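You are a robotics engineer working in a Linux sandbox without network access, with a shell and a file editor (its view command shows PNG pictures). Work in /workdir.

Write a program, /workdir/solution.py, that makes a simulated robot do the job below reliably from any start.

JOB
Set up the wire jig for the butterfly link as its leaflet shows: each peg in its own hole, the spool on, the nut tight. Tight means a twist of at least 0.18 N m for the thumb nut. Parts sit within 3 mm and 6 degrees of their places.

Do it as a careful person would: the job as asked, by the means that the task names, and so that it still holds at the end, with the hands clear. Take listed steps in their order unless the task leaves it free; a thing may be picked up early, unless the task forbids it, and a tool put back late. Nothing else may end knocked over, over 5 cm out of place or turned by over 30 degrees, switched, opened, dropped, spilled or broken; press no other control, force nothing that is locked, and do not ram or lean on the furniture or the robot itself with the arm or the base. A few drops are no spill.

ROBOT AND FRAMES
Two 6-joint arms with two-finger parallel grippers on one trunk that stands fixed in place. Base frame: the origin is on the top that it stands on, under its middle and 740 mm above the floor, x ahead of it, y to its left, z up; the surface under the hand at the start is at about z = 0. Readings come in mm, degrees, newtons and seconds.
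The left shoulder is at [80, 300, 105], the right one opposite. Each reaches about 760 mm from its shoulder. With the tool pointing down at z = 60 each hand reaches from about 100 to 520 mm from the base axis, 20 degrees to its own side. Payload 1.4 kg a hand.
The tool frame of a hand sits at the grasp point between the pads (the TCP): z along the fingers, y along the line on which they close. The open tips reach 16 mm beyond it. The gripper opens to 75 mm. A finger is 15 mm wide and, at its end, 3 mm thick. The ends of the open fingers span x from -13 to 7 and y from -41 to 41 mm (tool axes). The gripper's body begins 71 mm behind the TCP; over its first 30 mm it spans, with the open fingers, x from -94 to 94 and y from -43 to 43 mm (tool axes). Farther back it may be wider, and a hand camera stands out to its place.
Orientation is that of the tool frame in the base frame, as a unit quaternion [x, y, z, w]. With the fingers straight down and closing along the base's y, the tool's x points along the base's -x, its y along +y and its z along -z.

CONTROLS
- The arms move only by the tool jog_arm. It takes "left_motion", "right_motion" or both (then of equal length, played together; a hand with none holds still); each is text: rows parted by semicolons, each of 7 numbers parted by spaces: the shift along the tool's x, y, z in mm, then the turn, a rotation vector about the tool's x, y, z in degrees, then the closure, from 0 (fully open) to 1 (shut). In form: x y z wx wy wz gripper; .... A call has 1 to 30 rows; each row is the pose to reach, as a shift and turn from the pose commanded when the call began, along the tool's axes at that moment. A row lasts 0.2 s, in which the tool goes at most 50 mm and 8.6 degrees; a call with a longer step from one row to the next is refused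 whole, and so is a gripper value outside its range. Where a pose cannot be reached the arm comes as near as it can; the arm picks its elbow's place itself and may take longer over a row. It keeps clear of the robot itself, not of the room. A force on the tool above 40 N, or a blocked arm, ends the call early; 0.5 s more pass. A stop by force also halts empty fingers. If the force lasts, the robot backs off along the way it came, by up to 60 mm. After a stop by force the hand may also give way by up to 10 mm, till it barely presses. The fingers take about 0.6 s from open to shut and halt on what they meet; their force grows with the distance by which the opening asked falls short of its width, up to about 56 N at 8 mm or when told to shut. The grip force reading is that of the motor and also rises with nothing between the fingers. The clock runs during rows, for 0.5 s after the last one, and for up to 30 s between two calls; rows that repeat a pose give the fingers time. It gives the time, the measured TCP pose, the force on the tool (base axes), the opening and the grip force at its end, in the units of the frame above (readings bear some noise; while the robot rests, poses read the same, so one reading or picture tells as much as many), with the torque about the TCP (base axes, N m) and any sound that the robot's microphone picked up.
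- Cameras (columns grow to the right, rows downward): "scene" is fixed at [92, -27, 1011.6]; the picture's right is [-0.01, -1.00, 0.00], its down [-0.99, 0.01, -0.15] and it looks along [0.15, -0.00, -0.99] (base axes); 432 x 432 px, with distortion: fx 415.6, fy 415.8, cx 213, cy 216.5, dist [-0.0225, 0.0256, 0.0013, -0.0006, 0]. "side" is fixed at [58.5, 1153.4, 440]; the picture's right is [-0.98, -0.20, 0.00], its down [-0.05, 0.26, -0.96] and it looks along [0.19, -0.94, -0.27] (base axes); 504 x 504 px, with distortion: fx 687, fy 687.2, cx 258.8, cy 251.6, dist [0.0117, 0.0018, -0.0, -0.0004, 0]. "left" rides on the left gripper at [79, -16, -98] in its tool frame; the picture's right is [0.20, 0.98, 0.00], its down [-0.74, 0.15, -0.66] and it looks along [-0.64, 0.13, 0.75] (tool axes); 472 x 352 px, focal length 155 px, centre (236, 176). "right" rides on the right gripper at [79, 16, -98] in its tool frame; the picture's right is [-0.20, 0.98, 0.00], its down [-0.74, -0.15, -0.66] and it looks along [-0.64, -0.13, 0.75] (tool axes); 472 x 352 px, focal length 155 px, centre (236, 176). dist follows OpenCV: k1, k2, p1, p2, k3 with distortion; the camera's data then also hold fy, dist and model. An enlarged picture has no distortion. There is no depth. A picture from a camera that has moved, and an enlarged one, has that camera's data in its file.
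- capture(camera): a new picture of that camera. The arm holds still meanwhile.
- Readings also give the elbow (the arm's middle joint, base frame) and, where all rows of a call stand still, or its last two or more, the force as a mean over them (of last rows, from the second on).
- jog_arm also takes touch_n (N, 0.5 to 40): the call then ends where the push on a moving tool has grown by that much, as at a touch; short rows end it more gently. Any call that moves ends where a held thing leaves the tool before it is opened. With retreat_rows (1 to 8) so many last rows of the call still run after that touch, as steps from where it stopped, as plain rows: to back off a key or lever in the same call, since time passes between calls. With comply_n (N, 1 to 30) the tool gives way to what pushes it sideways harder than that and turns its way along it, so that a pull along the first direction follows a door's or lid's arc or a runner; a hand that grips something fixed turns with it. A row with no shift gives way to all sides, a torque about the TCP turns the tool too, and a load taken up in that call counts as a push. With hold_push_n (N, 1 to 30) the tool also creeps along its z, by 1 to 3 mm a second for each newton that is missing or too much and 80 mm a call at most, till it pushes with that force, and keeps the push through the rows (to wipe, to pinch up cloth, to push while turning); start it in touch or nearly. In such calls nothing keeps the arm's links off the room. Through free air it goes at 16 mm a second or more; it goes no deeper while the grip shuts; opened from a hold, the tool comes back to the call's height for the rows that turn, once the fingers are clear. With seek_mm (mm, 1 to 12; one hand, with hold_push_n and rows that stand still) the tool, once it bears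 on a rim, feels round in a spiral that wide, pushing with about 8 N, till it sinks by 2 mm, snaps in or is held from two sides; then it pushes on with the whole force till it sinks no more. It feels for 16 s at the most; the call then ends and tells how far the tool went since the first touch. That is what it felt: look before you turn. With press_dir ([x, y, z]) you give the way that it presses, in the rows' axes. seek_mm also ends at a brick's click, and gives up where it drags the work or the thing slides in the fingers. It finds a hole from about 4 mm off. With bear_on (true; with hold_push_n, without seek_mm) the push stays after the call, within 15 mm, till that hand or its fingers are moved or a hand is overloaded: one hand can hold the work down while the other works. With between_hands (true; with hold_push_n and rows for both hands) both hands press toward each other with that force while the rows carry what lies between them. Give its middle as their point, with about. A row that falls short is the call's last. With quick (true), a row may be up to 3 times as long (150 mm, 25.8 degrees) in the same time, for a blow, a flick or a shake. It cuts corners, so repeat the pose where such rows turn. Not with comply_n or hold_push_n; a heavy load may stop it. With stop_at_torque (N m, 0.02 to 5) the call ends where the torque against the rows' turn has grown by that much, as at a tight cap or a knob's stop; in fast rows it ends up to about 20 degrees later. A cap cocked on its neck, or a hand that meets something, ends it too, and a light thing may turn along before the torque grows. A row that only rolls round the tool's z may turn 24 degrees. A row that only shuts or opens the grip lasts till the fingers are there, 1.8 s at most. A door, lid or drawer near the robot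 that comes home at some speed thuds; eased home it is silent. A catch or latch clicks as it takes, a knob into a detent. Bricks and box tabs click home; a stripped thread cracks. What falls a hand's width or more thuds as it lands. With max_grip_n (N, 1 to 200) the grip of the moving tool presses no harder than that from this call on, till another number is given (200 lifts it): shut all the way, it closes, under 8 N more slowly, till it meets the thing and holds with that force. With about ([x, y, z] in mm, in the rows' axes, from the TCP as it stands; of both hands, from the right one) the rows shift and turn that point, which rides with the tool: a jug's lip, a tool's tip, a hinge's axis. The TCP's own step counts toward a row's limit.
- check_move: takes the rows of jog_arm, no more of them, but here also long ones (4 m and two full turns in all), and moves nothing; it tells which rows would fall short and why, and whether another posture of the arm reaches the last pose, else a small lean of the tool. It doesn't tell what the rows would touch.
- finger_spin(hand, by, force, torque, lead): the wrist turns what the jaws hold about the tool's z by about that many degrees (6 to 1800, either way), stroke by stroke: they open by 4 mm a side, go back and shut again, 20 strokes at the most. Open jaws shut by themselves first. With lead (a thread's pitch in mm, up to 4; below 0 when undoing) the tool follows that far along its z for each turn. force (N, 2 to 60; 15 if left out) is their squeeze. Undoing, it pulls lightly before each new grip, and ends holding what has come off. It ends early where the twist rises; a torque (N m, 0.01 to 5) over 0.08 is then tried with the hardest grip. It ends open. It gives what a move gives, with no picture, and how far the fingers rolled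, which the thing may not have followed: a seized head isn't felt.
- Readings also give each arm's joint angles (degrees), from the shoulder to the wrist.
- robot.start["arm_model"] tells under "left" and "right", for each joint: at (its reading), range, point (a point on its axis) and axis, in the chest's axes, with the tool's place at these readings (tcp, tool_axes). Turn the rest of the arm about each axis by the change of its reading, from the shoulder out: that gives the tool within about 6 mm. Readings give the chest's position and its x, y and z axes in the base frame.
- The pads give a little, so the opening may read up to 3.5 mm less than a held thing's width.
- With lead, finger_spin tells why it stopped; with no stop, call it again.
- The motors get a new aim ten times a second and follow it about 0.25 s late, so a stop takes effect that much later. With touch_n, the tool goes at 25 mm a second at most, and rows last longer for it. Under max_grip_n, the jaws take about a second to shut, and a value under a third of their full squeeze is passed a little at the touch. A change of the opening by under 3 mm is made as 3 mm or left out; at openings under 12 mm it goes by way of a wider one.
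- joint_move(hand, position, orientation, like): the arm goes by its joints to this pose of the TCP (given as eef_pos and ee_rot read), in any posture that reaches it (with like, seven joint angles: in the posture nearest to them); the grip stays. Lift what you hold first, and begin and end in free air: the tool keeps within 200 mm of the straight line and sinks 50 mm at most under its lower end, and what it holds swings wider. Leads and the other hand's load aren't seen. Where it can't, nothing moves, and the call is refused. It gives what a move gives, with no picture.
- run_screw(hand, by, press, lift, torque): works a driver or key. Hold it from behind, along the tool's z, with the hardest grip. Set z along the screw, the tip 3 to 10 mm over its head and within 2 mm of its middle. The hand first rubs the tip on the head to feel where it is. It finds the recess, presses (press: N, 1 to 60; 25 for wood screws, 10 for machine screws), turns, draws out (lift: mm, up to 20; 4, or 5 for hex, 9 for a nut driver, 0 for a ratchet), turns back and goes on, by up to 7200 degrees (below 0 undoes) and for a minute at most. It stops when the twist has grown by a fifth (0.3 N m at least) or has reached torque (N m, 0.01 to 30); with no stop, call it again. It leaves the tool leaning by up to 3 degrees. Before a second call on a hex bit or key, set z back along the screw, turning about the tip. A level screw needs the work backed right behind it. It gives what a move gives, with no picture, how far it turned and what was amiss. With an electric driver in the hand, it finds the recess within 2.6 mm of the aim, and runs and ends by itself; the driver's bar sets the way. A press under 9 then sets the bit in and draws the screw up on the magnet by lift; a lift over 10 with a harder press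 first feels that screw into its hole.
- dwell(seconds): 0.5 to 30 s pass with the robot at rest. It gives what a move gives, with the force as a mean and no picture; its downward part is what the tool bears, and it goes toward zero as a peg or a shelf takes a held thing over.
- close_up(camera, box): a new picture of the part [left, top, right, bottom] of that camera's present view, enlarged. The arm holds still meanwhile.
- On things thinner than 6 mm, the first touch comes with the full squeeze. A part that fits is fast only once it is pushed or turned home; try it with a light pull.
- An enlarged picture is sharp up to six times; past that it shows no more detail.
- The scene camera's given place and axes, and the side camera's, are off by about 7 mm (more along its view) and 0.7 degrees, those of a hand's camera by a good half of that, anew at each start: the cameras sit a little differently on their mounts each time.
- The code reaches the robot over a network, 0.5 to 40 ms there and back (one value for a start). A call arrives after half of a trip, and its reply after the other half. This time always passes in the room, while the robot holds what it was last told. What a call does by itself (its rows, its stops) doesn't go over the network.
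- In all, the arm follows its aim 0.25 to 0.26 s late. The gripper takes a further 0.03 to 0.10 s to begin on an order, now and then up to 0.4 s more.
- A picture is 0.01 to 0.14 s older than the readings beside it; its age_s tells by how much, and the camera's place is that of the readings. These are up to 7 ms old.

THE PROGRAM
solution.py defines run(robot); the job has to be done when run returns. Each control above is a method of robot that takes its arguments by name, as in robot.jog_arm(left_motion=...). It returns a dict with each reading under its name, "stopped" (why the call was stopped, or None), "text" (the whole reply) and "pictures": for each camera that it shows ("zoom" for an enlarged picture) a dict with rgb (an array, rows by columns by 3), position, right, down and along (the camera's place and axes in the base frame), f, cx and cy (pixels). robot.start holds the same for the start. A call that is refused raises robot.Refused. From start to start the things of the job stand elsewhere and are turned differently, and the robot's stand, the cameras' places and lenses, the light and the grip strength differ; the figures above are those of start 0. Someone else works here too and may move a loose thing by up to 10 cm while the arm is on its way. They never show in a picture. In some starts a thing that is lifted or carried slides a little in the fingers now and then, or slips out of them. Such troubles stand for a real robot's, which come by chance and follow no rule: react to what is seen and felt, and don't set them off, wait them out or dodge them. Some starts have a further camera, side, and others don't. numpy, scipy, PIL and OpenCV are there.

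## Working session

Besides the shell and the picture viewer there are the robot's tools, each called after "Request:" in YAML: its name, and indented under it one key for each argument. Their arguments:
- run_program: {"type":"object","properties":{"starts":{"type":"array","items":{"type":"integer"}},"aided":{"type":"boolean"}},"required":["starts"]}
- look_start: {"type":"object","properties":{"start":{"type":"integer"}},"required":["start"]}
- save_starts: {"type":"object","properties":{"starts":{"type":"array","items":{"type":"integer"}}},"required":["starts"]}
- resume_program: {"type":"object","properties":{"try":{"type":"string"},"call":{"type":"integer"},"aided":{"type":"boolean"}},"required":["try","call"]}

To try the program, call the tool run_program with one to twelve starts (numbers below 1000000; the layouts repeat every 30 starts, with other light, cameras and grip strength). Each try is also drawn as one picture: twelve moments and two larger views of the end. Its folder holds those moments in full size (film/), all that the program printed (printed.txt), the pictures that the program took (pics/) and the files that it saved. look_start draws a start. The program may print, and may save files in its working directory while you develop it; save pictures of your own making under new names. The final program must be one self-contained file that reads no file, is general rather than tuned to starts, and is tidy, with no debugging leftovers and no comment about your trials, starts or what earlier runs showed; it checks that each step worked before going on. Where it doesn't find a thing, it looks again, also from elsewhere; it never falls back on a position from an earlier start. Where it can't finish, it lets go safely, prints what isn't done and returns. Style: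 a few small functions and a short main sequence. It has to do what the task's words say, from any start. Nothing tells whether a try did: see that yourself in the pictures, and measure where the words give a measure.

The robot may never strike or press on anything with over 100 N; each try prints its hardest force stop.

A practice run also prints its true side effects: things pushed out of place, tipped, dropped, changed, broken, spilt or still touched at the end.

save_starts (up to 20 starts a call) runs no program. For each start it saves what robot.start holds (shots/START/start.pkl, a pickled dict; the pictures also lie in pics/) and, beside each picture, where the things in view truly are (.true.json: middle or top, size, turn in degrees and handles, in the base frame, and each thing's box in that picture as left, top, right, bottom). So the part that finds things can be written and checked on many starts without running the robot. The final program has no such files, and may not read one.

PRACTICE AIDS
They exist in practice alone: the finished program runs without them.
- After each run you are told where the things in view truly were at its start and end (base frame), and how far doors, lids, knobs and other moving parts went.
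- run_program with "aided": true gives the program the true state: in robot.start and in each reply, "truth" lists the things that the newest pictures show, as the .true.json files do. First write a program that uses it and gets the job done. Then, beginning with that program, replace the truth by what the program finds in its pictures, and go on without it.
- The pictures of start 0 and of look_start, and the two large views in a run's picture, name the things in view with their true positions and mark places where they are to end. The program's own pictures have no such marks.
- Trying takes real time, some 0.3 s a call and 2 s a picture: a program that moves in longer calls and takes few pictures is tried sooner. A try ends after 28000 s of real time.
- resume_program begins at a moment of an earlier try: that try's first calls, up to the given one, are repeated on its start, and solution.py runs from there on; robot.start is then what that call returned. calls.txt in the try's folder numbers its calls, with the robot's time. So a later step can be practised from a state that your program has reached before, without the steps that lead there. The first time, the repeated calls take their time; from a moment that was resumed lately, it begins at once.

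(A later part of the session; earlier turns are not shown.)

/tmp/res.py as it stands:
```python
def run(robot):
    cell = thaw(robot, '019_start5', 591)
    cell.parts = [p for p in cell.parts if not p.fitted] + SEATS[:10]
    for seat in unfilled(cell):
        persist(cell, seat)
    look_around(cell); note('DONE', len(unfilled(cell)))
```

```bash
cd /workdir && ls && wc -l src/* && cat my/build.sh && cat my/res.sh && cat my/n.sh && cat my/sum.sh
```

```text
__pycache__
my
pics
runs
shots
solution.py
src
start0
   86 src/s0_head.py
  124 src/s1_geom.py
  199 src/s2_view.py
  193 src/s2b_parts.py
   54 src/s2c_survey.py
  214 src/s3_arm.py
  109 src/s4_plan.py
  149 src/s5_cell.py
  259 src/s6_grasp.py
  371 src/s7_act.py
 1758 total
#!/bin/bash
cd /workdir; cat src/s*.py "$@" my/devlog.py > solution.py; python3 -m py_compile solution.py
#!/bin/bash
# res.sh run call nfitted
cat > /tmp/res.py <<E
def run(robot):
    cell = thaw(robot, '$1', $2)
    cell.parts = [p for p in cell.parts if not p.fitted] + SEATS[:$3]
    for seat in unfilled(cell):
        persist(cell, seat)
    look_around(cell); note('DONE', len(unfilled(cell)))
E
/workdir/my/build.sh /tmp/res.py
#!/bin/bash
# notes of a run between two calls: n.sh 015_start0 170 212 [exclude]
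awk -v a=$2 -v b=$3 '$1>=a && $1<=b' /workdir/runs/$1/notes.txt | grep -vE "${4:-zzzz}|survey [a-z]+ \[\]" | sed -E 's/raw \[[^]]*\] moved/mv/; s/([0-9]+[0-9]\.[0-9])[0-9]+/\1/g; s/ +/ /g; s/\[ /[/g; s/ \]/]/g; s/\.0,/,/g; s/, /,/g; s/\. / /g' | cut -c1-170
#!/bin/bash
# summary of runs: sum.sh 015
for d in /workdir/runs/$1*; do echo "== $(basename $d) $(grep -c SEATED $d/notes.txt) seated"; grep -E "TROUBLE|BLOCKED|seek|PRESS|TWISTS|DONE|Trouble|Error|meeting|lay |laid" $d/notes.txt | grep -v "raise " | cut -c1-${2:-170}; done
```

```bash
cd /workdir && cat src/s0_head.py src/s1_geom.py src/s2_view.py
```

```text
"""Set up the wire jig for the butterfly link.

Units are mm, degrees and newtons. All places are in the jig's frame: the origin lies on the table
under the middle of the plate, x runs from the stud toward the holes, y toward the leaflet, z up.
A part's frame has its origin in the middle of its body and z along its axis, up when it is fitted.
"""
import contextlib
import copy
import functools
import itertools
from dataclasses import dataclass

import cv2
import numpy as np
from scipy import ndimage
from scipy.optimize import differential_evolution, least_squares
from scipy.spatial import cKDTree
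from scipy.spatial.transform import Rotation

inv, norm = np.linalg.inv, np.linalg.norm
UP = np.array([0., 0., 1.])

# ---------------------------------------------------------------- the kit and its leaflet

PLATE_TOP = 28.
HOLES = np.array([[-21.5 + 18 * col, 36. - 18 * row, PLATE_TOP] for row in range(5) for col in range(7)])
STUD = np.array([-72.5, 0., PLATE_TOP])
STUD_TOP = 82.
BOARD = np.array([[-252., -90, 0], [268, 190, 10]])
PLATE = np.array([[-107.5, -56, 0], [107.5, 56, PLATE_TOP]])
RACK = np.array([[138., -42, 0], [266, 102, 25]])
BASKET = np.array([[429., -105, 0], [680, 215, 90]])
LEAFLET_FOOT, LEAFLET_SPAN, LEAFLET_LEAN = 212., (-235., 270.), np.radians(27)
TILES = np.array([[x, y, 15.] for x in (-270, -70, 130, 330) for y in (-120, 105)])
OUTER_TILES = np.array([[x, y, 15.] for x, y in [(-480, -100), (-480, 130), (-370, 330), (400, 330), (-100, -320), (130, -320), (330, -320)]])
PITCH, NUT_TWIST = 1.25, .27

# (row, column) in the leaflet's view from above; the stud lies beside column 0
PATTERN = {"blue": [(2, 3), (0, 3), (3, 0), (3, 6)], "yellow": [(1, 1), (1, 5)], "red": [(4, 2), (4, 4)]}


@dataclass(frozen=True)
class Shape:
    """A solid of revolution: a body about the origin and, under it, a thinner stem (pin or boss)."""
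    radius: float
    half: float
    stem_radius: float
    stem: float
    bore: float
    chamfer_contrast: float
    profile: tuple

    @property
    def size(self):
        return norm(self.profile, axis=1).max()

    @property
    def girth(self):
        """About the length of its outline."""
        return 7 * self.radius + 4 * self.half

    def surface(self):
        angles = np.radians(np.arange(0, 360, 15))
        return np.vstack([np.c_[r * np.cos(angles), r * np.sin(angles), z + 0 * angles] for r, z in self.profile])


def peg_shape(r):
    corners = (0, -20), (2.1, -20), (3, -18.8), (3, -9), (r, -8.8), (r, 8), (r - 1, 9), (0, 9)
    return Shape(r, 9., 3., 11., 0., .3, tuple((.99 * r, .99 * z) for r, z in corners))


SHAPES = {
    "blue": peg_shape(7.), "yellow": peg_shape(13.), "red": peg_shape(10.),
    "spool": Shape(25., 15., 0., 0., 4.5, .4, ((4.5, -15), (25, -15), (25, -12), (21.8, -12), (21.8, 12), (25, 12),
                                               (25, 15), (5.5, 15), (4.5, 14))),
    "collar": Shape(15., 4.5, 0., 0., 4.5, .4, ((5.5, -4.5), (14.4, -4.5), (15, -3.9), (15, 3.9), (14.4, 4.5),
                                                (5.5, 4.5), (4.5, 3.5), (4.5, -3.5))),
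    "nut": Shape(13., 4.5, 7., 5., 4.1, .6, ((4.9, -9.3), (7, -9.3), (7, -4.5), (12, -4.45), (13.2, -3.6),
                                             (13.2, 3.6), (12, 4.5), (4.9, 4.5), (4.1, 3.7), (4.1, -8.5))),
}


class Trouble(Exception):
    """A step that did not work."""


# ---------------------------------------------------------------- geometry

def frame(rotation=np.eye(3), position=(0, 0, 0)):
    pose = np.eye(4)
    pose[:3, :3], pose[:3, 3] = rotation, position
    return pose


def shift(vector):
    return frame(position=vector)


def screw(step):
    """The pose for a shift and a rotation vector."""
    return frame(cv2.Rodrigues(np.radians(np.array(step[3:], float)))[0], step[:3])


def unscrew(pose):
    return np.r_[pose[:3, 3], Rotation.from_matrix(pose[:3, :3]).as_rotvec(degrees=True)]


def turn(axis, angle):
    return screw(np.r_[0, 0, 0, np.eye(3)["xyz".index(axis)] * angle])


def turned(pose, centre, angle):
    """The pose turned clockwise about the upright through the centre."""
    return shift(centre) @ turn("z", -angle) @ shift(-centre) @ pose


def apply(pose, points):
    return np.asarray(points) @ pose[:3, :3].T + pose[:3, 3]


def unit(vectors):
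    return vectors / (norm(vectors, axis=-1, keepdims=True) + 1e-12)


def angle_between(a, b):
    return np.degrees(np.arccos(np.clip(unit(a) @ unit(b), -1, 1)))


def frame_along(axis, position):
    """A pose whose z is the axis and whose y is level."""
    return shift(position) @ turn("z", np.degrees(np.arctan2(axis[1], axis[0]))) @ turn("y", angle_between(UP, axis))


def directions(step, max_tilt):
    """Evenly spread axes, up to a tilt from upright."""
    tilts = np.radians(np.arange(0, max_tilt + 1, step))
    return np.array([[np.sin(tilt) * np.cos(angle), np.sin(tilt) * np.sin(angle), np.cos(tilt)] for tilt in tilts
                     for angle in np.linspace(0, 2 * np.pi, max(1, round(360 / step * np.sin(tilt))), endpoint=False)])


def aligned(pose, hold, goal):
    """The tool pose, turned least from the given one, that puts a part so held at the goal."""
    axis = (pose @ hold)[:3, 2]
    rotation = screw(np.r_[0, 0, 0, unit(np.cross(axis, goal[:3, 2])) * angle_between(axis, goal[:3, 2])]) @ frame(pose[:3, :3])
    return shift(goal[:3, 3]) @ rotation @ shift(-hold[:3, 3])


def tool_pose(position, heading, pitch=0.):
    """Fingers down, the camera behind as seen along the heading; a pitch lowers the camera's side."""
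    return shift(position) @ turn("z", heading) @ turn("y", 180 - pitch)


def signed_distance(*gaps):
    """From how far points lie outside a solid along each of its axes."""
    return np.sqrt(sum(np.maximum(gap, 0) ** 2 for gap in gaps)) + np.minimum(functools.reduce(np.maximum, gaps), 0)


def box_distance(points, box):
    return signed_distance(*(np.maximum(low - points[..., i], points[..., i] - high) for i, (low, high) in enumerate(box.T)))


def cylinder_distance(points, radius, low, high):
    x, y, z = points[..., 0], points[..., 1], points[..., 2]
    return signed_distance(np.sqrt(x * x + y * y) - radius, np.maximum(low - z, z - high))


@dataclass(eq=False)
class Part:
    kind: str
    pose: np.ndarray
    score: float = 0.
    fitted: bool = False

    @property
    def shape(self):
        return SHAPES[self.kind]

    @property
    def centre(self):
        return self.pose[:3, 3]

    @property
    def axis(self):
        return self.pose[:3, 2]

    @property
    def nose(self):
        """The middle of the end that goes first when it is fitted."""
        return self.centre - (self.shape.half + self.shape.stem) * self.axis

    @property
    def tilt(self):
        return angle_between(UP, self.axis)

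    def apart(self, other):
        """How far the two middles lie apart, seen from above."""
        return norm((self.centre - other.centre)[:2])

    def distance(self, points):
        local, shape = apply(inv(self.pose), points), self.shape
        return np.minimum(cylinder_distance(local, shape.radius, -shape.half, shape.half),
                          cylinder_distance(local, shape.stem_radius, -shape.half - shape.stem, 0))


# where the parts belong, in the leaflet's order
SEATS = [Part(kind, shift(place + SHAPES[kind].half * UP), fitted=True) for kind, place in
         [(kind, HOLES[7 * row + col]) for kind, holes in PATTERN.items() for row, col in holes]
         + [("spool", STUD), ("collar", STUD + 30 * UP), ("nut", STUD + 44 * UP)]]


# ---------------------------------------------------------------- pictures

class View:
    """An enlarged picture and the pose from which it was taken."""

    def __init__(self, picture, pose, arm=None):
        self.rgb, self.pose, self.arm = picture["rgb"].astype(np.float32), pose, arm
        self.f, self.middle = picture["f"], np.array([picture["cx"], picture["cy"]]) - .5
        if arm:
            self.reading, self.joints, self.opening = camera_pose(picture) @ inv(arm.mount), arm.joints, arm.opening

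    @property
    def eye(self):
        return self.pose[:3, 3]

    def project(self, local):
        return self.middle + self.f * local[..., :2] / np.maximum(local[..., 2:], 1.)

    def pixels(self, points):
        return self.project((points - self.eye) @ self.pose[:3, :3])

    def rays(self, pixels):
        flat = (np.asarray(pixels, float) - self.middle) / self.f
        return unit(np.concatenate([flat, np.ones_like(flat[..., :1])], -1) @ self.pose[:3, :3].T)

    def at_height(self, pixels, z):
        rays = self.rays(pixels)
        return self.eye + rays * (z - self.eye[2]) / rays[..., 2:]

    def contains(self, pixels, border=0.):
        return ((pixels >= border) & (pixels <= np.array(self.rgb.shape[1::-1]) - 1 - border)).all(-1)

    def shows(self, points):
        """Which points lie in the picture and not behind a finger of the hand that took it."""
        shown = self.contains(self.pixels(points), 3)
        if self.arm:
            points, eye = apply(self.arm.lens @ inv(self.pose), points), self.arm.lens[:3, 3]
            x, y, z = (points[:, None] + (eye - points)[:, None] * np.linspace(0, .7, 45)[:, None]).T
            depth = np.abs(y) - self.opening / 2
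            shown &= ~((z < TIP + 1) & (x < 8) & (x > finger_back(z) - 1) & (depth > -.4) & (depth < 6.5 - .2 * z)).any(0)
        return shown

    def smooth(self):
        return cv2.GaussianBlur(self.rgb, (0, 0), .9)

    def facing(self, centre, radius, scale):
        """The view turned straight at the centre and cut to the radius, scale pixels to the mm."""
        view, half = copy.copy(self), int(radius * scale)
        view.pose, view.f = frame_along(centre - self.eye, self.eye), scale * norm(centre - self.eye)
        view.middle = np.array([half, half], float)
        grid = np.stack(np.meshgrid(*[np.arange(2 * half + 1)] * 2), -1)
        view.rgb = sample(cv2.GaussianBlur(self.rgb, (0, 0), .35 * self.f / view.f), self.pixels(self.eye + 100 * view.rays(grid)))
        return view

    def from_above(self, low, high, z, scale):
        """The picture as a map of the level z, scale pixels to the mm, and where it is covered."""
        xs, ys = np.meshgrid(np.arange(low[0], high[0], 1 / scale), np.arange(low[1], high[1], 1 / scale))
        pixels = self.pixels(np.stack([xs, ys, np.full_like(xs, z)], -1))
        return sample(self.rgb, pixels), self.contains(pixels)


def sample(image, pixels):
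    grid = pixels.astype(np.float32).reshape(len(pixels), -1, 2)
    values = cv2.remap(image, grid, None, cv2.INTER_LINEAR, borderMode=cv2.BORDER_REPLICATE)
    return values.reshape(pixels.shape[:-1] + image.shape[2:])


def close_up(cell, camera, pose, centre, radius):
    """An enlarged picture of the ball about the centre, by a camera at that pose."""
    whole = View(cell.robot.start["pictures"][camera], pose)
    corners = whole.pixels(centre + radius * directions(45, 180))
    size = np.array(whole.rgb.shape[1::-1])
    half = size / 2 * np.clip((np.ptp(corners, axis=0) / size).max(), 1 / 6, 1)
    middle = np.clip((corners.min(0) + corners.max(0)) / 2, half, size - half)
    box = [int(round(value)) for value in (*(middle - half), *(middle + half))]
    return cell.call("close_up", camera=camera, box=box)["pictures"]["zoom"]


def look(cell, arm, centre, radius):
    """A view of a place in the room from a hand's camera or, with no arm, from the scene camera."""
    if arm is None:
        return View(close_up(cell, "scene", cell.scene_pose, centre, radius), cell.scene_pose)
    picture = close_up(cell, arm.name, arm.pose @ arm.lens, centre, radius)
    return View(picture, arm.local @ arm.corrected(camera_pose(picture) @ inv(arm.mount), arm.joints) @ arm.lens, arm)


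def look_at_hand(arm, centre, radius):
    """A view in the tool frame."""
    return View(close_up(arm.cell, arm.name, arm.lens, np.array(centre), radius), arm.lens, arm)


# ---------------------------------------------------------------- finding the jig

def dark_spots(view, low, high, scale=3):
    """Middles of the round dark spots, as large as the jig's holes, at the level of its plate."""
    level = PLATE_TOP - 1
    image, covered = view.from_above(low, high, level, scale)
    grey = cv2.GaussianBlur(image.mean(2), (0, 0), .4 * scale)
    ground = cv2.morphologyEx(grey, cv2.MORPH_CLOSE, cv2.getStructuringElement(cv2.MORPH_ELLIPSE, (11 * scale,) * 2))
    dark = 1 - grey / (ground + 3)
    response = cv2.GaussianBlur(np.clip(dark - .25, 0, .3), (0, 0), 2 * scale)
    covered = ndimage.minimum_filter(covered, 11 * scale, mode="constant")
    peaks = (response == ndimage.maximum_filter(response, 8 * scale)) & (response > .07) & covered
    spots, reach = [], 5 * scale
    for row, col in np.argwhere(peaks):
        patch = np.clip(dark[row - reach:row + reach + 1, col - reach:col + reach + 1] - .65 * dark[row, col], 0, .1)
        if patch.any() and not patch[[0, -1]].any() and not patch[:, [0, -1]].any():
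            spots.append([*(low + (ndimage.center_of_mass(patch)[::-1] + np.array([col, row]) - reach) / scale), level])
    return np.array(spots).reshape(-1, 3)


def match_grid(spots, max_shift):
    """Pair the spots with the jig's holes by growing the grid from a seed; gives both lists of indices."""
    best, grid = (0, [], []), HOLES[:, :2]
    if len(spots) < 8:
        return best[1:]
    tree = cKDTree(spots[:, :2])
    crowded = np.argsort(tree.query(spots[:, :2], 8)[0].sum(1))
    for seed, hole in itertools.product(spots[crowded[:3], :2], grid):
        if norm(seed - hole) > max_shift:
            continue
        placed = grid + seed - hole
        for reach, tolerance in ((27, 5), (45, 3), (200, 3), (200, 2)):
            gaps, nearest = tree.query(placed)
            good = (gaps < tolerance) & (norm(grid - hole, axis=1) < reach)
            warp = cv2.findHomography(grid[good], spots[nearest[good], :2])[0] if good.sum() >= 5 else None
            if warp is None:
                break
            placed = cv2.perspectiveTransform(grid[None], warp)[0]
        else:
            best = max(best, (good.sum() - .01 * norm(seed - hole), np.flatnonzero(good), nearest[good]), key=lambda m: m[0])
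    return best[1:]


def match_near(spots, max_shift, parts):
    """Pair the spots with empty holes nearby, by the shift on which most of them agree; a smaller shift is likelier."""
    offsets = spots - HOLES[:, None] + UP
    empty = np.array([[all(part.distance(hole + UP) > 0 for part in parts)] for hole in HOLES])
    holes, chosen = np.nonzero((norm(offsets, axis=2) < max_shift) & empty)
    votes = offsets[holes, chosen]
    agreeing = max(norm(votes[:, None] - votes, axis=2) < 2.5, key=lambda same: same.sum() - .15 * norm(votes[same].mean(0)), default=[])
    return holes[agreeing], chosen[agreeing]


def resect(view, points, pixels, spread):
    """The view's pose that best explains the pixels, given how far off it may be (mm, degrees)."""
    spread = np.repeat(spread, 3)

    def errors(step):
        seen = view.project(apply(inv(view.pose @ screw(step)), points))
        return np.r_[(seen - pixels).ravel() / .35, step / spread]

    return view.pose @ screw(least_squares(errors, np.zeros(6), loss="soft_l1").x)


def register(view, max_shift, spread, parts=()):
    """Correct the view's pose by the jig's holes; gives the indices of the holes that it shows."""
    low, high = HOLES.min(0)[:2] - max_shift - 10, HOLES.max(0)[:2] + max_shift + 10
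    spots = dark_spots(view, low, high)
    holes, chosen = match_grid(spots, max_shift) if max_shift > 15 else match_near(spots, max_shift, parts)
    if len(holes) < 5:
        return []
    view.pose = resect(view, HOLES[holes] - UP, view.pixels(spots[chosen]), spread)
    return holes


def find_jig(cell):
    """Place the robot and the scene camera in the jig's frame."""
    cell.base = np.eye(4)
    cell.scene_pose = camera_pose(cell.robot.start["pictures"]["scene"])
    for middle in ((290, 30), (290, 200), (290, -140)):
        view = look(cell, None, np.r_[middle, PLATE_TOP], 210)
        spots = dark_spots(view, np.subtract(middle, 230.), np.add(middle, 230.), 2)
        if len(spots) < 30:
            continue
        gaps, near = cKDTree(spots).query(spots, 5)
        links = (spots[near] - spots[:, None])[np.abs(gaps - 18) < 1.5]
        field = np.median(spots[(np.abs(gaps - 18) < 1.5).sum(1) >= 3], axis=0)
        heading = np.degrees(np.angle(((links[:, 0] + 1j * links[:, 1]) ** 4).sum())) / 4
        found = []
        for quarter in range(4):
            base = shift(HOLES.mean(0) * [1, 1, 0]) @ turn("z", -heading - 90 * quarter) @ shift(-field * [1, 1, 0])
            holes, chosen = match_grid(apply(base, spots), 40)
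            if len(holes) >= 28:
                base = shift((HOLES[holes] - apply(base, spots[chosen])).mean(0) * [1, 1, 0]) @ base
                ends = apply(inv(base), [[x, y, PLATE_TOP] for x in (-55, 122) for y in (-45, -25, 25, 45)])
                light = sample(view.rgb, view.pixels(ends)).mean(1)
                found.append((light[:4].mean() - light[4:].mean(), base))
        if found:
            cell.base = max(found, key=lambda guess: guess[0])[1]
            cell.scene_pose = cell.base @ cell.scene_pose
            view = look(cell, None, HOLES.mean(0), 90)
            if len(register(view, 8, (9, .7))) >= 25:
                cell.scene_pose = view.pose
                return
    raise Trouble("the jig was not found")
```

```bash
cd /workdir && cat src/s2b_parts.py src/s2c_survey.py src/s3_arm.py
```

```text
# ---------------------------------------------------------------- seeing the parts

def ramp(values, zero, one):
    return np.clip((values - zero) / (one - zero), 0, 1)


def tint(rgb, kind):
    """How much each pixel has the colour of that kind of part, from 0 to 1."""
    hue, saturation, value = cv2.split(cv2.cvtColor(rgb / 255, cv2.COLOR_RGB2HSV))

    def near(middle, width, least):
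        return ramp(np.abs((hue - middle + 180) % 360 - 180), width + 4, width) * ramp(saturation, least - .12, least)

    if kind == "collar":
        return ramp(saturation, .36, .26) * ramp(value, .25, .45)
    if kind == "spool":
        return np.maximum(ramp(value, .6, .45) * (1 - near(125, 55, .15)), near(24, 10, .65))
    if kind == "nut":
        return np.maximum(near(48, 14, .56), ramp(value, .95, 1) * near(52, 14, .1))
    return near(*{"blue": (222, 18, .33), "red": (358, 10, .52), "yellow": (50, 10, .52)}[kind])


@functools.lru_cache(maxsize=None)
def own_outline(shape, polar, distance):
    """Visible edges (points, directions, weights) of a shape seen from a place in its x-z plane."""
    eye = distance * np.array([np.sin(np.radians(polar)) + 1e-6, 0, np.cos(np.radians(polar))])
    corners = np.array(shape.profile, float)
    sides = np.roll(corners, -1, 0) - corners
    normals, edges = unit(sides[:, ::-1] * [1, -1]), []
    for i, (r, z) in enumerate(corners):
        angles = np.linspace(0, 2 * np.pi, int(2 * np.pi * r), endpoint=False)
        cos, sin = np.cos(angles), np.sin(angles)
        before, after = (out * (eye[0] * cos - r) + up * (eye[2] - z) > 0 for out, up in normals[[i - 1, i]])
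        crease = .6 if normals[i - 1] @ normals[i] < .5 else shape.chamfer_contrast
        edges.append(np.c_[r * cos, r * sin, z + 0 * cos, -sin, cos, 0 * cos, (before ^ after) + crease * (before & after)])
        out, up = normals[i]
        if out > .1 and abs(r - up * (eye[2] - z) / out) < eye[0]:
            cos = (r - up * (eye[2] - z) / out) / eye[0]
            line = corners[i] + np.arange(.5, norm(sides[i]))[:, None] * unit(sides[i])
            for sin in np.sqrt(1 - cos ** 2) * np.array([-1, 1]):
                plane = np.array([[cos, sin, 0], [0, 0, 1]])
                edges.append(np.c_[line @ plane, np.tile([*unit(sides[i]) @ plane, 1], (len(line), 1))])
    edges = np.vstack(edges)
    sight = edges[:, None, :3] + unit(eye - edges[:, :3])[:, None] * np.arange(1, 45, 1.5)[:, None]
    off_axis = np.hypot(sight[..., 0], sight[..., 1])
    outside = corners[:np.argmax(corners[:, 1]) + 1]
    blocked = (off_axis >= 1.23 * shape.bore) & (off_axis < np.interp(sight[..., 2], *outside.T[::-1], 0, 0) - .2)
    edges = edges[(edges[:, 6] > 0) & ~blocked.any(1)]
    return edges[:, :3], edges[:, 3:6], edges[:, 6]


def outline(part, view):
    """The part's visible edges: their places, pixels, normals in the picture and weights."""
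    eye = apply(inv(part.pose), view.eye)
    points, directions, weights = own_outline(part.shape, round(angle_between(UP, eye)), 1.2 ** round(np.log(norm(eye)) / np.log(1.2)))
    pose = part.pose @ turn("z", np.degrees(np.arctan2(eye[1], eye[0])))
    points = apply(pose, points)
    pixels = view.pixels(points)
    along = unit(view.pixels(points + .1 * directions @ pose[:3, :3].T) - pixels)
    return points, pixels, along[:, ::-1] * [1, -1], weights


def evidence(view, kind):
    """For each pixel, the direction of its edge (as a doubled angle) and whether it has the part's colour."""
    image = cv2.GaussianBlur(np.log(view.rgb + 25), (0, 0), .7)
    image += image - image.mean(2, keepdims=True)
    slope = cv2.Sobel(image, -1, 1, 0) + 1j * cv2.Sobel(image, -1, 0, 1)
    field = (slope ** 2).sum(2) / ((np.abs(slope) ** 2).sum(2) + .25 ** 2)
    edges = cv2.GaussianBlur(np.dstack([field.real, field.imag]), (0, 0), 1)
    return np.dstack([edges, tint(view.rgb, kind)]).astype(np.float32)


def template(part, view, reach, shown):
    """What the evidence looks like about a part that lies in the middle of the view, as far as it is shown."""
    points, pixels, normals, weights = outline(part, view)
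    pixels = np.round(pixels - view.middle + reach).astype(np.int32)
    weights = weights * shown[pixels[:, 1], pixels[:, 0]]
    doubled = (normals[:, 0] + 1j * normals[:, 1]) ** 2 * weights / part.shape.girth
    image = np.zeros((2 * reach + 1, 2 * reach + 1, 3), np.float32)
    np.add.at(image, (pixels[:, 1], pixels[:, 0], slice(0, 2)), np.c_[doubled.real, doubled.imag])
    body = np.zeros(image.shape[:2], np.float32)
    pin = ((points - part.centre) @ part.axis < -part.shape.half - .1) & (part.shape.bore == 0)
    cv2.fillConvexPoly(body, cv2.convexHull(pixels[~pin]), 1)
    around = cv2.dilate(body, np.ones((5, 5))) - body
    image[..., 2] = shown * (.5 * body / body.sum() - .3 * (part.shape.bore == 0) * around / around.sum())
    return image, .25 * weights.sum() / part.shape.girth


def match(view, kind, centre, radius, axes, scale):
    """Score the part for each axis, row and column about the centre; also gives a place's line of sight."""
    size = SHAPES[kind].size + 3
    facing, reach = view.facing(centre, radius + size, scale), int(size * scale)
    field, scores, grid = evidence(facing, kind), [], np.mgrid[-reach:reach + 1, -reach:reach + 1].T
    shown = view.shows(view.eye + norm(centre - view.eye) * facing.rays(facing.middle + grid.reshape(-1, 2)))
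    for axis in axes:
        image, cost = template(Part(kind, frame_along(axis, centre)), facing, reach, shown.reshape(grid.shape[:2]) | (radius > 10))
        scores.append(cv2.matchTemplate(field, image, cv2.TM_CCORR) - cost)
    return np.array(scores), lambda row, col: facing.rays([col + reach, row + reach])


def resting(kind, axis, eye, ray):
    """The part, slid along a line of sight till it touches what lies under it."""
    rim = SHAPES[kind].surface() @ frame_along(axis, eye)[:3, :3].T
    heights = np.arange(60., 0, -.5)
    centres = eye + ray * ((heights - eye[2]) / ray[2])[:, None]
    points = centres[:, None] + rim
    gaps = np.min([points[..., 2]] + [box_distance(points, box + [[2, 2, 0], [-2, -2, 0]]) for box in (BOARD, PLATE, RACK)], axis=(0, 2))
    return Part(kind, frame_along(axis, centres[np.argmax(gaps < .25)]))


def edge_offsets(view, pixels, normals, reach):
    """How far along its normal the nearest clear edge lies from each pixel, and how clear it is."""
    steps = np.arange(-np.ceil(reach) - 1, np.ceil(reach) + 1.1, .5)
    lines = sample(view.smooth, pixels[:, None] + normals[:, None] * steps[:, None])
    slope = np.gradient(lines, .5, axis=1)
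    strength = norm(2 * slope - slope.mean(2, keepdims=True), axis=2) / (lines.mean((1, 2))[:, None] + 25)
    strength = ndimage.gaussian_filter1d(strength, 1.2, axis=1)
    left, middle, right = strength[:, :-2], strength[:, 1:-1], strength[:, 2:]
    merit = (middle >= left) * (middle > right) * np.sqrt(middle) * np.exp(-(steps[1:-1] / reach) ** 2)
    best = np.arange(len(pixels)), merit.argmax(1)
    left, middle, right = left[best], middle[best], right[best]
    offsets = steps[1:-1][best[1]] + .25 * (right - left) / np.maximum(2 * middle - left - right, 1e-9)
    clear = (merit[best] > 0) * middle ** 2 / (middle ** 2 + .035 ** 2)
    return offsets * (clear > 0), clear


def refine(part, view, spread):
    """Fit the part's pose to the edges in the view. The spread (mm, degrees) tells how far off it may be."""
    prior, total, part = 1 / np.square(spread), np.zeros(6), Part(part.kind, part.pose)
    for reach in (2., 1.5, 1., 1., .7, .7, .5):
        points, pixels, normals, weights = outline(part, view)
        weights, scale = weights * view.shows(points), view.f / ((part.centre - view.eye) @ view.pose[:3, 2])
        offsets, clear = edge_offsets(view, pixels, normals, max(reach * scale, 1.5))
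        pull = np.stack([((view.pixels(points + .01 * way) - pixels) * normals).sum(1) for way in np.eye(3)], 1) * 100
        slope = np.c_[pull, np.radians(np.cross(points - part.centre, pull))]
        agree = clear / (1 + (offsets / max(.35 * reach * scale, .6)) ** 2) ** 2
        trust = weights ** 2 * agree / (1 + .15 * scale) ** 2
        step = np.linalg.solve(np.diag(prior) + slope.T @ (slope * trust[:, None]), slope.T @ (trust * offsets) - prior * total)
        total += step
        part.pose = screw(np.r_[part.centre + step[:3], step[3:]]) @ frame(part.pose[:3, :3])
    part.score = (weights * (agree - .25)).sum() / part.shape.girth
    return part


def locate(guess, view, radius, axes, spread):
    """The pose near the guess, starting from one of the axes or from the guess itself, that best explains the view."""
    axes = np.array([guess.axis, *axes])
    scores, ray = match(view, guess.kind, guess.centre, radius, axes, 2.)
    merits, found = scores.max((1, 2)), []
    ranked = np.argsort(-merits)
    stem_first = axes @ (guess.centre - view.eye) > 0
    tried = {0, *ranked[:5], *ranked[stem_first[ranked]][:2], *ranked[~stem_first[ranked]][:2]}
    for i, farther in itertools.product(tried, (-1.4, 0, 1.4)):
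        sight = ray(*np.unravel_index(scores[i].argmax(), scores[i].shape))
        centre = view.eye + sight * (norm(guess.centre - view.eye) + farther * spread[2])
        part = refine(Part(guess.kind, frame_along(axes[i], centre)), view, spread)
        faint_boss = .35 * (part.kind == "nut") * ramp(part.axis @ sight, 0, .5)
        found.append((merits[i] + 2.5 * part.score + faint_boss - .01 * min(angle_between(part.axis, guess.axis), 8), part))
        part.score += merits[i]
    return max(found, key=lambda option: option[0])[1]


def all_axes(kind):
    return directions(15, 180 if SHAPES[kind].stem else 90)


def axes_near(axis):
    return directions(7, 14) @ frame_along(axis, (0, 0, 0))[:3, :3].T


def levelled(part, view):
    """The part fitted again as standing or lying exactly, if it nearly does."""
    axis = -part.axis if part.tilt > 90 and not part.shape.stem else part.axis
    if 6 < part.tilt % 90 < 84:
        return Part(part.kind, frame_along(axis, part.centre), part.score)
    axis = axis * ([0, 0, 1] if abs(axis[2]) > .5 else [1, 1, 0])
    return Part(part.kind, refine(Part(part.kind, frame_along(axis, part.centre)), view, [3, 3, 3, .4, .4, 5]).pose, part.score)


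def slid(part, eye, centre, weights=np.eye(3)):
    """The part moved along its line of sight to where it is nearest to the centre."""
    ray = part.centre - eye
    return Part(part.kind, shift(ray * (ray @ weights @ (centre - part.centre)) / (ray @ weights @ ray)) @ part.pose, part.score)


def grounded(part, eye):
    """The part moved along its line of sight onto what it seems to rest on, or into the hole that it stands in."""
    top = resting(part.kind, part.axis, eye, part.centre - eye).centre
    in_hole = part.tilt < 10 and not part.shape.bore and top[2] > RACK[1, 2] + part.shape.half + 6
    rest = min([top, top - in_hole * part.shape.stem * UP], key=lambda centre: abs(centre[2] - part.centre[2]))
    return slid(part, eye, rest, np.diag(UP)) if -7 < rest[2] - part.centre[2] < 14 else part


def distinct(scores, scale):
    """The scores, capped by how much they fall off 5 mm away; along a mere straight edge they do not."""
    ring = np.abs(np.hypot(*np.mgrid[-6 * scale:6 * scale + 1, -6 * scale:6 * scale + 1]) - 5 * scale) < .7
    return np.minimum(scores, 2.5 * (scores - [cv2.dilate(layer, ring.astype(np.uint8)) for layer in scores]))


def may_be_loose(cell, centre, eye):
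    """Whether something seen there is within reach, and neither a known part nor the furniture."""
    sight = centre + unit(eye - centre) * np.arange(-30, 100, 3)[:, None]
    known = any(part.distance(sight).min() < 2 for part in cell.parts)
    in_reach = min(norm(centre - arm.foot) for arm in cell.arms) < 620
    return in_reach and not known and room_distance(cell, sight[sight[:, 2] >= centre[2]]).min() > -6


def likely_places(cell, kind, tiles):
    """The places in the tiles (view, centre, radius) that look most like that kind of part."""
    axes, found, places = directions(22.5 if kind in ("collar", "nut") else 30, 90), [], []
    for view, centre, radius in tiles:
        scores, ray = match(view, kind, centre, radius, axes, 1)
        scores = distinct(scores, 1)
        best = scores.max(0)
        peaks = np.argwhere((best == ndimage.maximum_filter(best, 15)) & (best > .4))
        found += [(best[row, col], axes[scores[:, row, col].argmax()], view.eye, ray(row, col)) for row, col in peaks]
    for _, axis, eye, ray in sorted(found, key=lambda peak: -peak[0]):
        centre = resting(kind, axis, eye, ray).centre
        if may_be_loose(cell, centre, eye) and all(norm(centre - other) > 13 for other in places):
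            places.append(centre)
            yield centre


def seen_from_afar(kind, view, centre):
    axes = all_axes(kind)
    scores, ray = match(view, kind, centre, 10, axes, 2)
    scores[0] += .1
    middle = np.s_[:, 9:-9, 9:-9]
    i, row, col = np.unravel_index(scores[middle].argmax(), scores[middle].shape)
    part = resting(kind, axes[i], view.eye, ray(row + 9, col + 9))
    part.score = distinct(scores[i:i + 1], 2)[middle][0, row, col]
    return part


def survey(cell, tiles):
    """Add to the known parts those that the tiles show. From afar, a place where a try has failed counts for less."""
    arm = tiles[0][0].arm
    for kind in ("blue", "red", "spool", "yellow", "nut", "collar"):
        missing = len(PATTERN.get(kind, [kind])) - sum(part.kind == kind for part in cell.parts)
        places = itertools.islice(likely_places(cell, kind, tiles), missing and missing + 2)
        found = [seen_from_afar(kind, look(cell, arm, place, 44), place) for place in places]
        note('survey', kind, [(p.centre.round(0).tolist(), round(p.tilt), round(float(p.score), 2)) for p in found])  #dbg
        for part in found:
            part.score -= 0 if arm else .08 * sum(norm(pose[:3, 3] - part.centre) < 30 for pose in cell.failures)
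        cell.parts += [part for part in sorted(found, key=lambda part: -part.score)[:missing] if part.score > (.8 if arm else .62)]


# ---------------------------------------------------------------- the arms

JOINTS = [0, 1, 3, 4, 5, 6]
OPEN = 75.
TIP = 16.
STAND_PLATE = np.array([[-38., -102, 0], [38, 102, 4]])
PADS = np.array([.5, 0, TIP - 4])
ASKED_STOPS = {"stop_at_torque": "torque", "seek_mm": "sank", "touch_n": "as was asked"}


def finger_back(z):
    """Tool x of a finger's sloping edge; its straight edge, toward the camera, is at x = 7."""
    return np.interp(z, [-50, -38, -14, TIP], [-97, -56, -28.5, -5])


@functools.lru_cache(maxsize=300)
def hand_spheres(opening, side):
    """Spheres (x, y, z, radius) that outline the hand in the tool frame, padded away from the tips."""
    spheres = []
    for z, sign in itertools.product([16, 13, 10, 6, 2, -3, -9, -16, -24, -32, -40, -50, -60], (-1, 1)):
        thickness, pad = 3 + (TIP - z) * .25, (TIP - z) * .06
        for x in np.linspace(finger_back(z), 7, 4 + int((TIP - z) / 10)):
            spheres += [(x, sign * (opening / 2 + y), z, pad) for y in (0, thickness)]
    reach = max(38., opening / 2 + 18)
    spheres += [(x, y * reach, -73, 16) for x in (-82, -55, -28, -2) for y in (-1, -.5, 0, .5, 1)]
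    spheres += [(-43, 0, z, 36) for z in (-105, -135, -165, -195)] + [(-82, 0, -102, 24)]
    spheres += [(x, -side * 12, -120 + x * .12, 12) for x in (5, 25, 45, 65)] + [(93, -side * 16, -108, 23)]
    return np.array(spheres, float)


def camera_pose(picture):
    axes = np.column_stack([picture["right"], picture["down"], picture["along"]])
    return frame(Rotation.from_matrix(axes).as_matrix(), picture["position"])


class Arm:
    """One arm: its kinematics, the errors found in them, and its moves."""

    def __init__(self, cell, name):
        self.cell, self.name, self.side = cell, name, 1 if name == "left" else -1
        start = cell.robot.start
        model = start["arm_model"][name]
        self.home, self.limits = np.array(model["at"])[JOINTS], np.array(model["range"])[JOINTS]
        self.points = np.array(model["point"])[JOINTS] + start["chest position"]
        self.axes = unit(np.array(model["axis"])[JOINTS])
        self.home_pose = frame(Rotation.from_matrix(np.array(model["tool_axes"]).T).as_matrix(),
                               np.add(model["tcp"], start["chest position"]))
        self.mount = inv(self.reading) @ camera_pose(start["pictures"][name])
        self.lens, self.offsets, self.stand_error = self.mount, np.zeros(6), np.zeros(3)
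        self.tool_error, self.local = np.eye(4), np.eye(4)
        self.parked = np.array([55. * self.side * self.axes[0, 2], -35, 108, 80, 90, 0])
        self.closure, self.held, self.idle_force = 0., None, 0.

    @property
    def reading(self):
        state = self.cell.state
        return frame(Rotation.from_quat(state[self.name + "_ee_rot"]).as_matrix(), state[self.name + "_eef_pos"])

    @property
    def joints(self):
        return np.array(self.cell.state[self.name + "_joint angles"])[JOINTS]

    @property
    def opening(self):
        return self.cell.state[self.name + "_opening"]

    @property
    def force(self):
        return self.cell.base[:3, :3] @ self.cell.state[self.name + "_ft_force"]

    @property
    def twist(self):
        """The torque against a clockwise turn about the upright."""
        return self.cell.state[self.name + "_moment"][2]

    @property
    def pose(self):
        return self.local @ self.corrected(self.reading, self.joints)

    @property
    def load(self):
        """The held part as it lies in the room."""
        return Part(self.held.kind, self.pose @ self.held.pose)

    @property
    def base(self):
        return self.cell.base @ shift(self.stand_error)

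    @property
    def foot(self):
        return apply(self.base, self.points[0])

    def chain(self, joints):
        """The tool's pose and each joint's point and axis in the base frame."""
        rotation, position, points, axes = np.eye(3), np.zeros(3), [], []
        for point, axis, angle in zip(self.points, self.axes, np.radians(joints - self.home)):
            points.append(rotation @ point + position)
            axes.append(rotation @ axis)
            rotation = rotation @ cv2.Rodrigues(axis * angle)[0]
            position = points[-1] - rotation @ point
        return frame(rotation, position) @ self.home_pose, np.array(points), np.array(axes)

    def forward(self, joints):
        return self.base @ self.chain(joints + self.offsets)[0] @ self.tool_error

    def corrected(self, reading, joints):
        """Where the tool truly is when the motors read this pose."""
        return self.forward(joints) @ inv(self.chain(joints)[0]) @ reading

    def solve(self, pose, near=None, margin=3.):
        """The joint readings that put the tool at the pose, or None."""
        goal = inv(self.base) @ pose @ inv(self.tool_error)
        if near is None:
            away = goal[:3, 3] - 150 * goal[:3, 2] - self.points[0]
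            near = np.array([np.degrees(np.arctan2(away[1], away[0])) * self.axes[0, 2], 20, 85, 55, 90, 0])
        joints, weight, last = near.copy(), np.array([1, 1, 1, 3, 3, 3.]), np.inf
        for _ in range(30):
            tool, points, axes = self.chain(joints + self.offsets)
            twist = np.degrees(cv2.Rodrigues(goal[:3, :3] @ tool[:3, :3].T)[0][:, 0])
            error = np.r_[goal[:3, 3] - tool[:3, 3], twist] * weight
            if norm(error) < .03:
                return joints
            if abs(last - norm(error)) < .005 * last:
                break
            last = norm(error)
            slope = np.vstack([np.radians(np.cross(axes, tool[:3, 3] - points)).T, axes.T]) * weight[:, None]
            step = np.linalg.solve(slope.T @ slope + .02 * np.eye(6), slope.T @ error)
            joints = np.clip(joints + step * min(1, 35 / np.abs(step).max()),
                             self.limits[:, 0] + margin, self.limits[:, 1] - margin)
        return None

    def slack(self, joints):
        """Degrees to the nearest joint limit."""
        return np.minimum(joints - self.limits[:, 0], self.limits[:, 1] - joints).min()

    def spheres(self, joints, hand):
        """The hand's spheres and those of the links, placed in the room."""
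        tool, points, _ = self.chain(joints + self.offsets)
        links = np.vstack([np.linspace(points[1], points[2], 5)[2:4], np.linspace(points[2], points[3], 5), points[4]])
        centres = apply(self.base, np.vstack([apply(tool @ self.tool_error, hand[:, :3]), links]))
        return centres, np.r_[hand[:, 3], [45.] * len(links)]

    def rows(self, steps):
        return "; ".join(" ".join(f"{value:.3f}" for value in (*step, self.closure)) for step in steps)

    def jog(self, steps, **options):
        """Play the rows; gives whether they ended early in a way that the options ask for."""
        stopped = self.cell.call("jog_arm", **{self.name + "_motion": self.rows(steps)}, **options)["stopped"]
        if stopped and not any(words in stopped for option, words in ASKED_STOPS.items() if option in options):
            raise Trouble(stopped)
        return bool(stopped)

    def steps_to(self, poses):
        """The rows that take the tool from where it is through the poses."""
        joints, steps = self.joints, []
        for pose in poses:
            joints = self.solve(inv(self.local) @ pose, joints, margin=0.)
            if joints is None:
                raise Trouble(f"the {self.name} arm cannot reach there")
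            steps.append(unscrew(inv(self.reading) @ self.chain(joints)[0]))
        return steps

    def glide(self, step, **options):
        """Go in a straight line and let the joints come to rest."""
        count = int(np.clip(np.ceil(max(norm(step[:3]) / 10, norm(step[3:]) / 6)), 1, 28))
        return self.jog([step * min(i + 1, count) / count for i in range(count + 2)], **options)

    def move(self, pose, **options):
        return self.glide(*self.steps_to([pose]), **options)

    def nudge(self, vector, **options):
        """Shift the tool without turning it, so that the wrist's friction stays as it is."""
        return self.glide(np.r_[vector @ self.pose[:3, :3], 0, 0, 0], **options)

    def roll(self, centre, angle, **options):
        """Turn the tool clockwise about the upright through the centre."""
        angles = np.linspace(0, angle, int(np.ceil(abs(angle) / 7.5)) + 1)[1:]
        steps = self.steps_to([turned(self.pose, centre, part_way) for part_way in angles])
        return self.jog(steps + steps[-1:], **options)

    def settle(self, pose, within):
        """Go gently to the pose and make up for what the soft joints leave undone. Ease off at a touch."""
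        gain = np.interp(self.joints[2], [35, 65], [.3, .7])
        for _ in range(6):
            miss = apply(pose, PADS) - apply(self.pose, PADS)
            if norm(miss) > 6 or norm(unscrew(inv(self.pose) @ pose)[3:]) > 1.8:
                touched = self.move(pose, touch_n=14)
            else:
                touched = norm(miss) > within and self.nudge(gain * miss, touch_n=14)
            if touched or self.force[2] > self.idle_force + 7:
                note('TOUCH', apply(pose, PADS) - apply(self.pose, PADS), self.force, self.idle_force)  #dbg
                self.nudge(2 * UP)
                self.check_arrival(pose, 6)
                pose = shift(max(1, (self.pose - pose)[2, 3]) * UP) @ pose
        self.check_arrival(pose, 6)

    def check_arrival(self, pose, within):
        if norm((self.pose - pose)[:3, 3]) > within:
            raise Trouble(f"the {self.name} hand did not get there")

    def follow(self, path):
        """Go through a row of joint readings."""
        self.local = np.eye(4)
        poses = [self.reading] + [self.chain(joints)[0] for joints in path]
        for first in range(0, len(path), 20):
            self.jog([unscrew(inv(poses[first]) @ pose) for pose in poses[first + 1:first + 21]])
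            self.check_arrival(self.forward(path[:first + 20][-1]), 30)
        self.idle_force = self.force[2]

    def grip(self, opening, **options):
        self.closure = float(np.clip(1 - opening / OPEN, 0, 1))
        self.jog([np.zeros(6)] * 2, **options)
```

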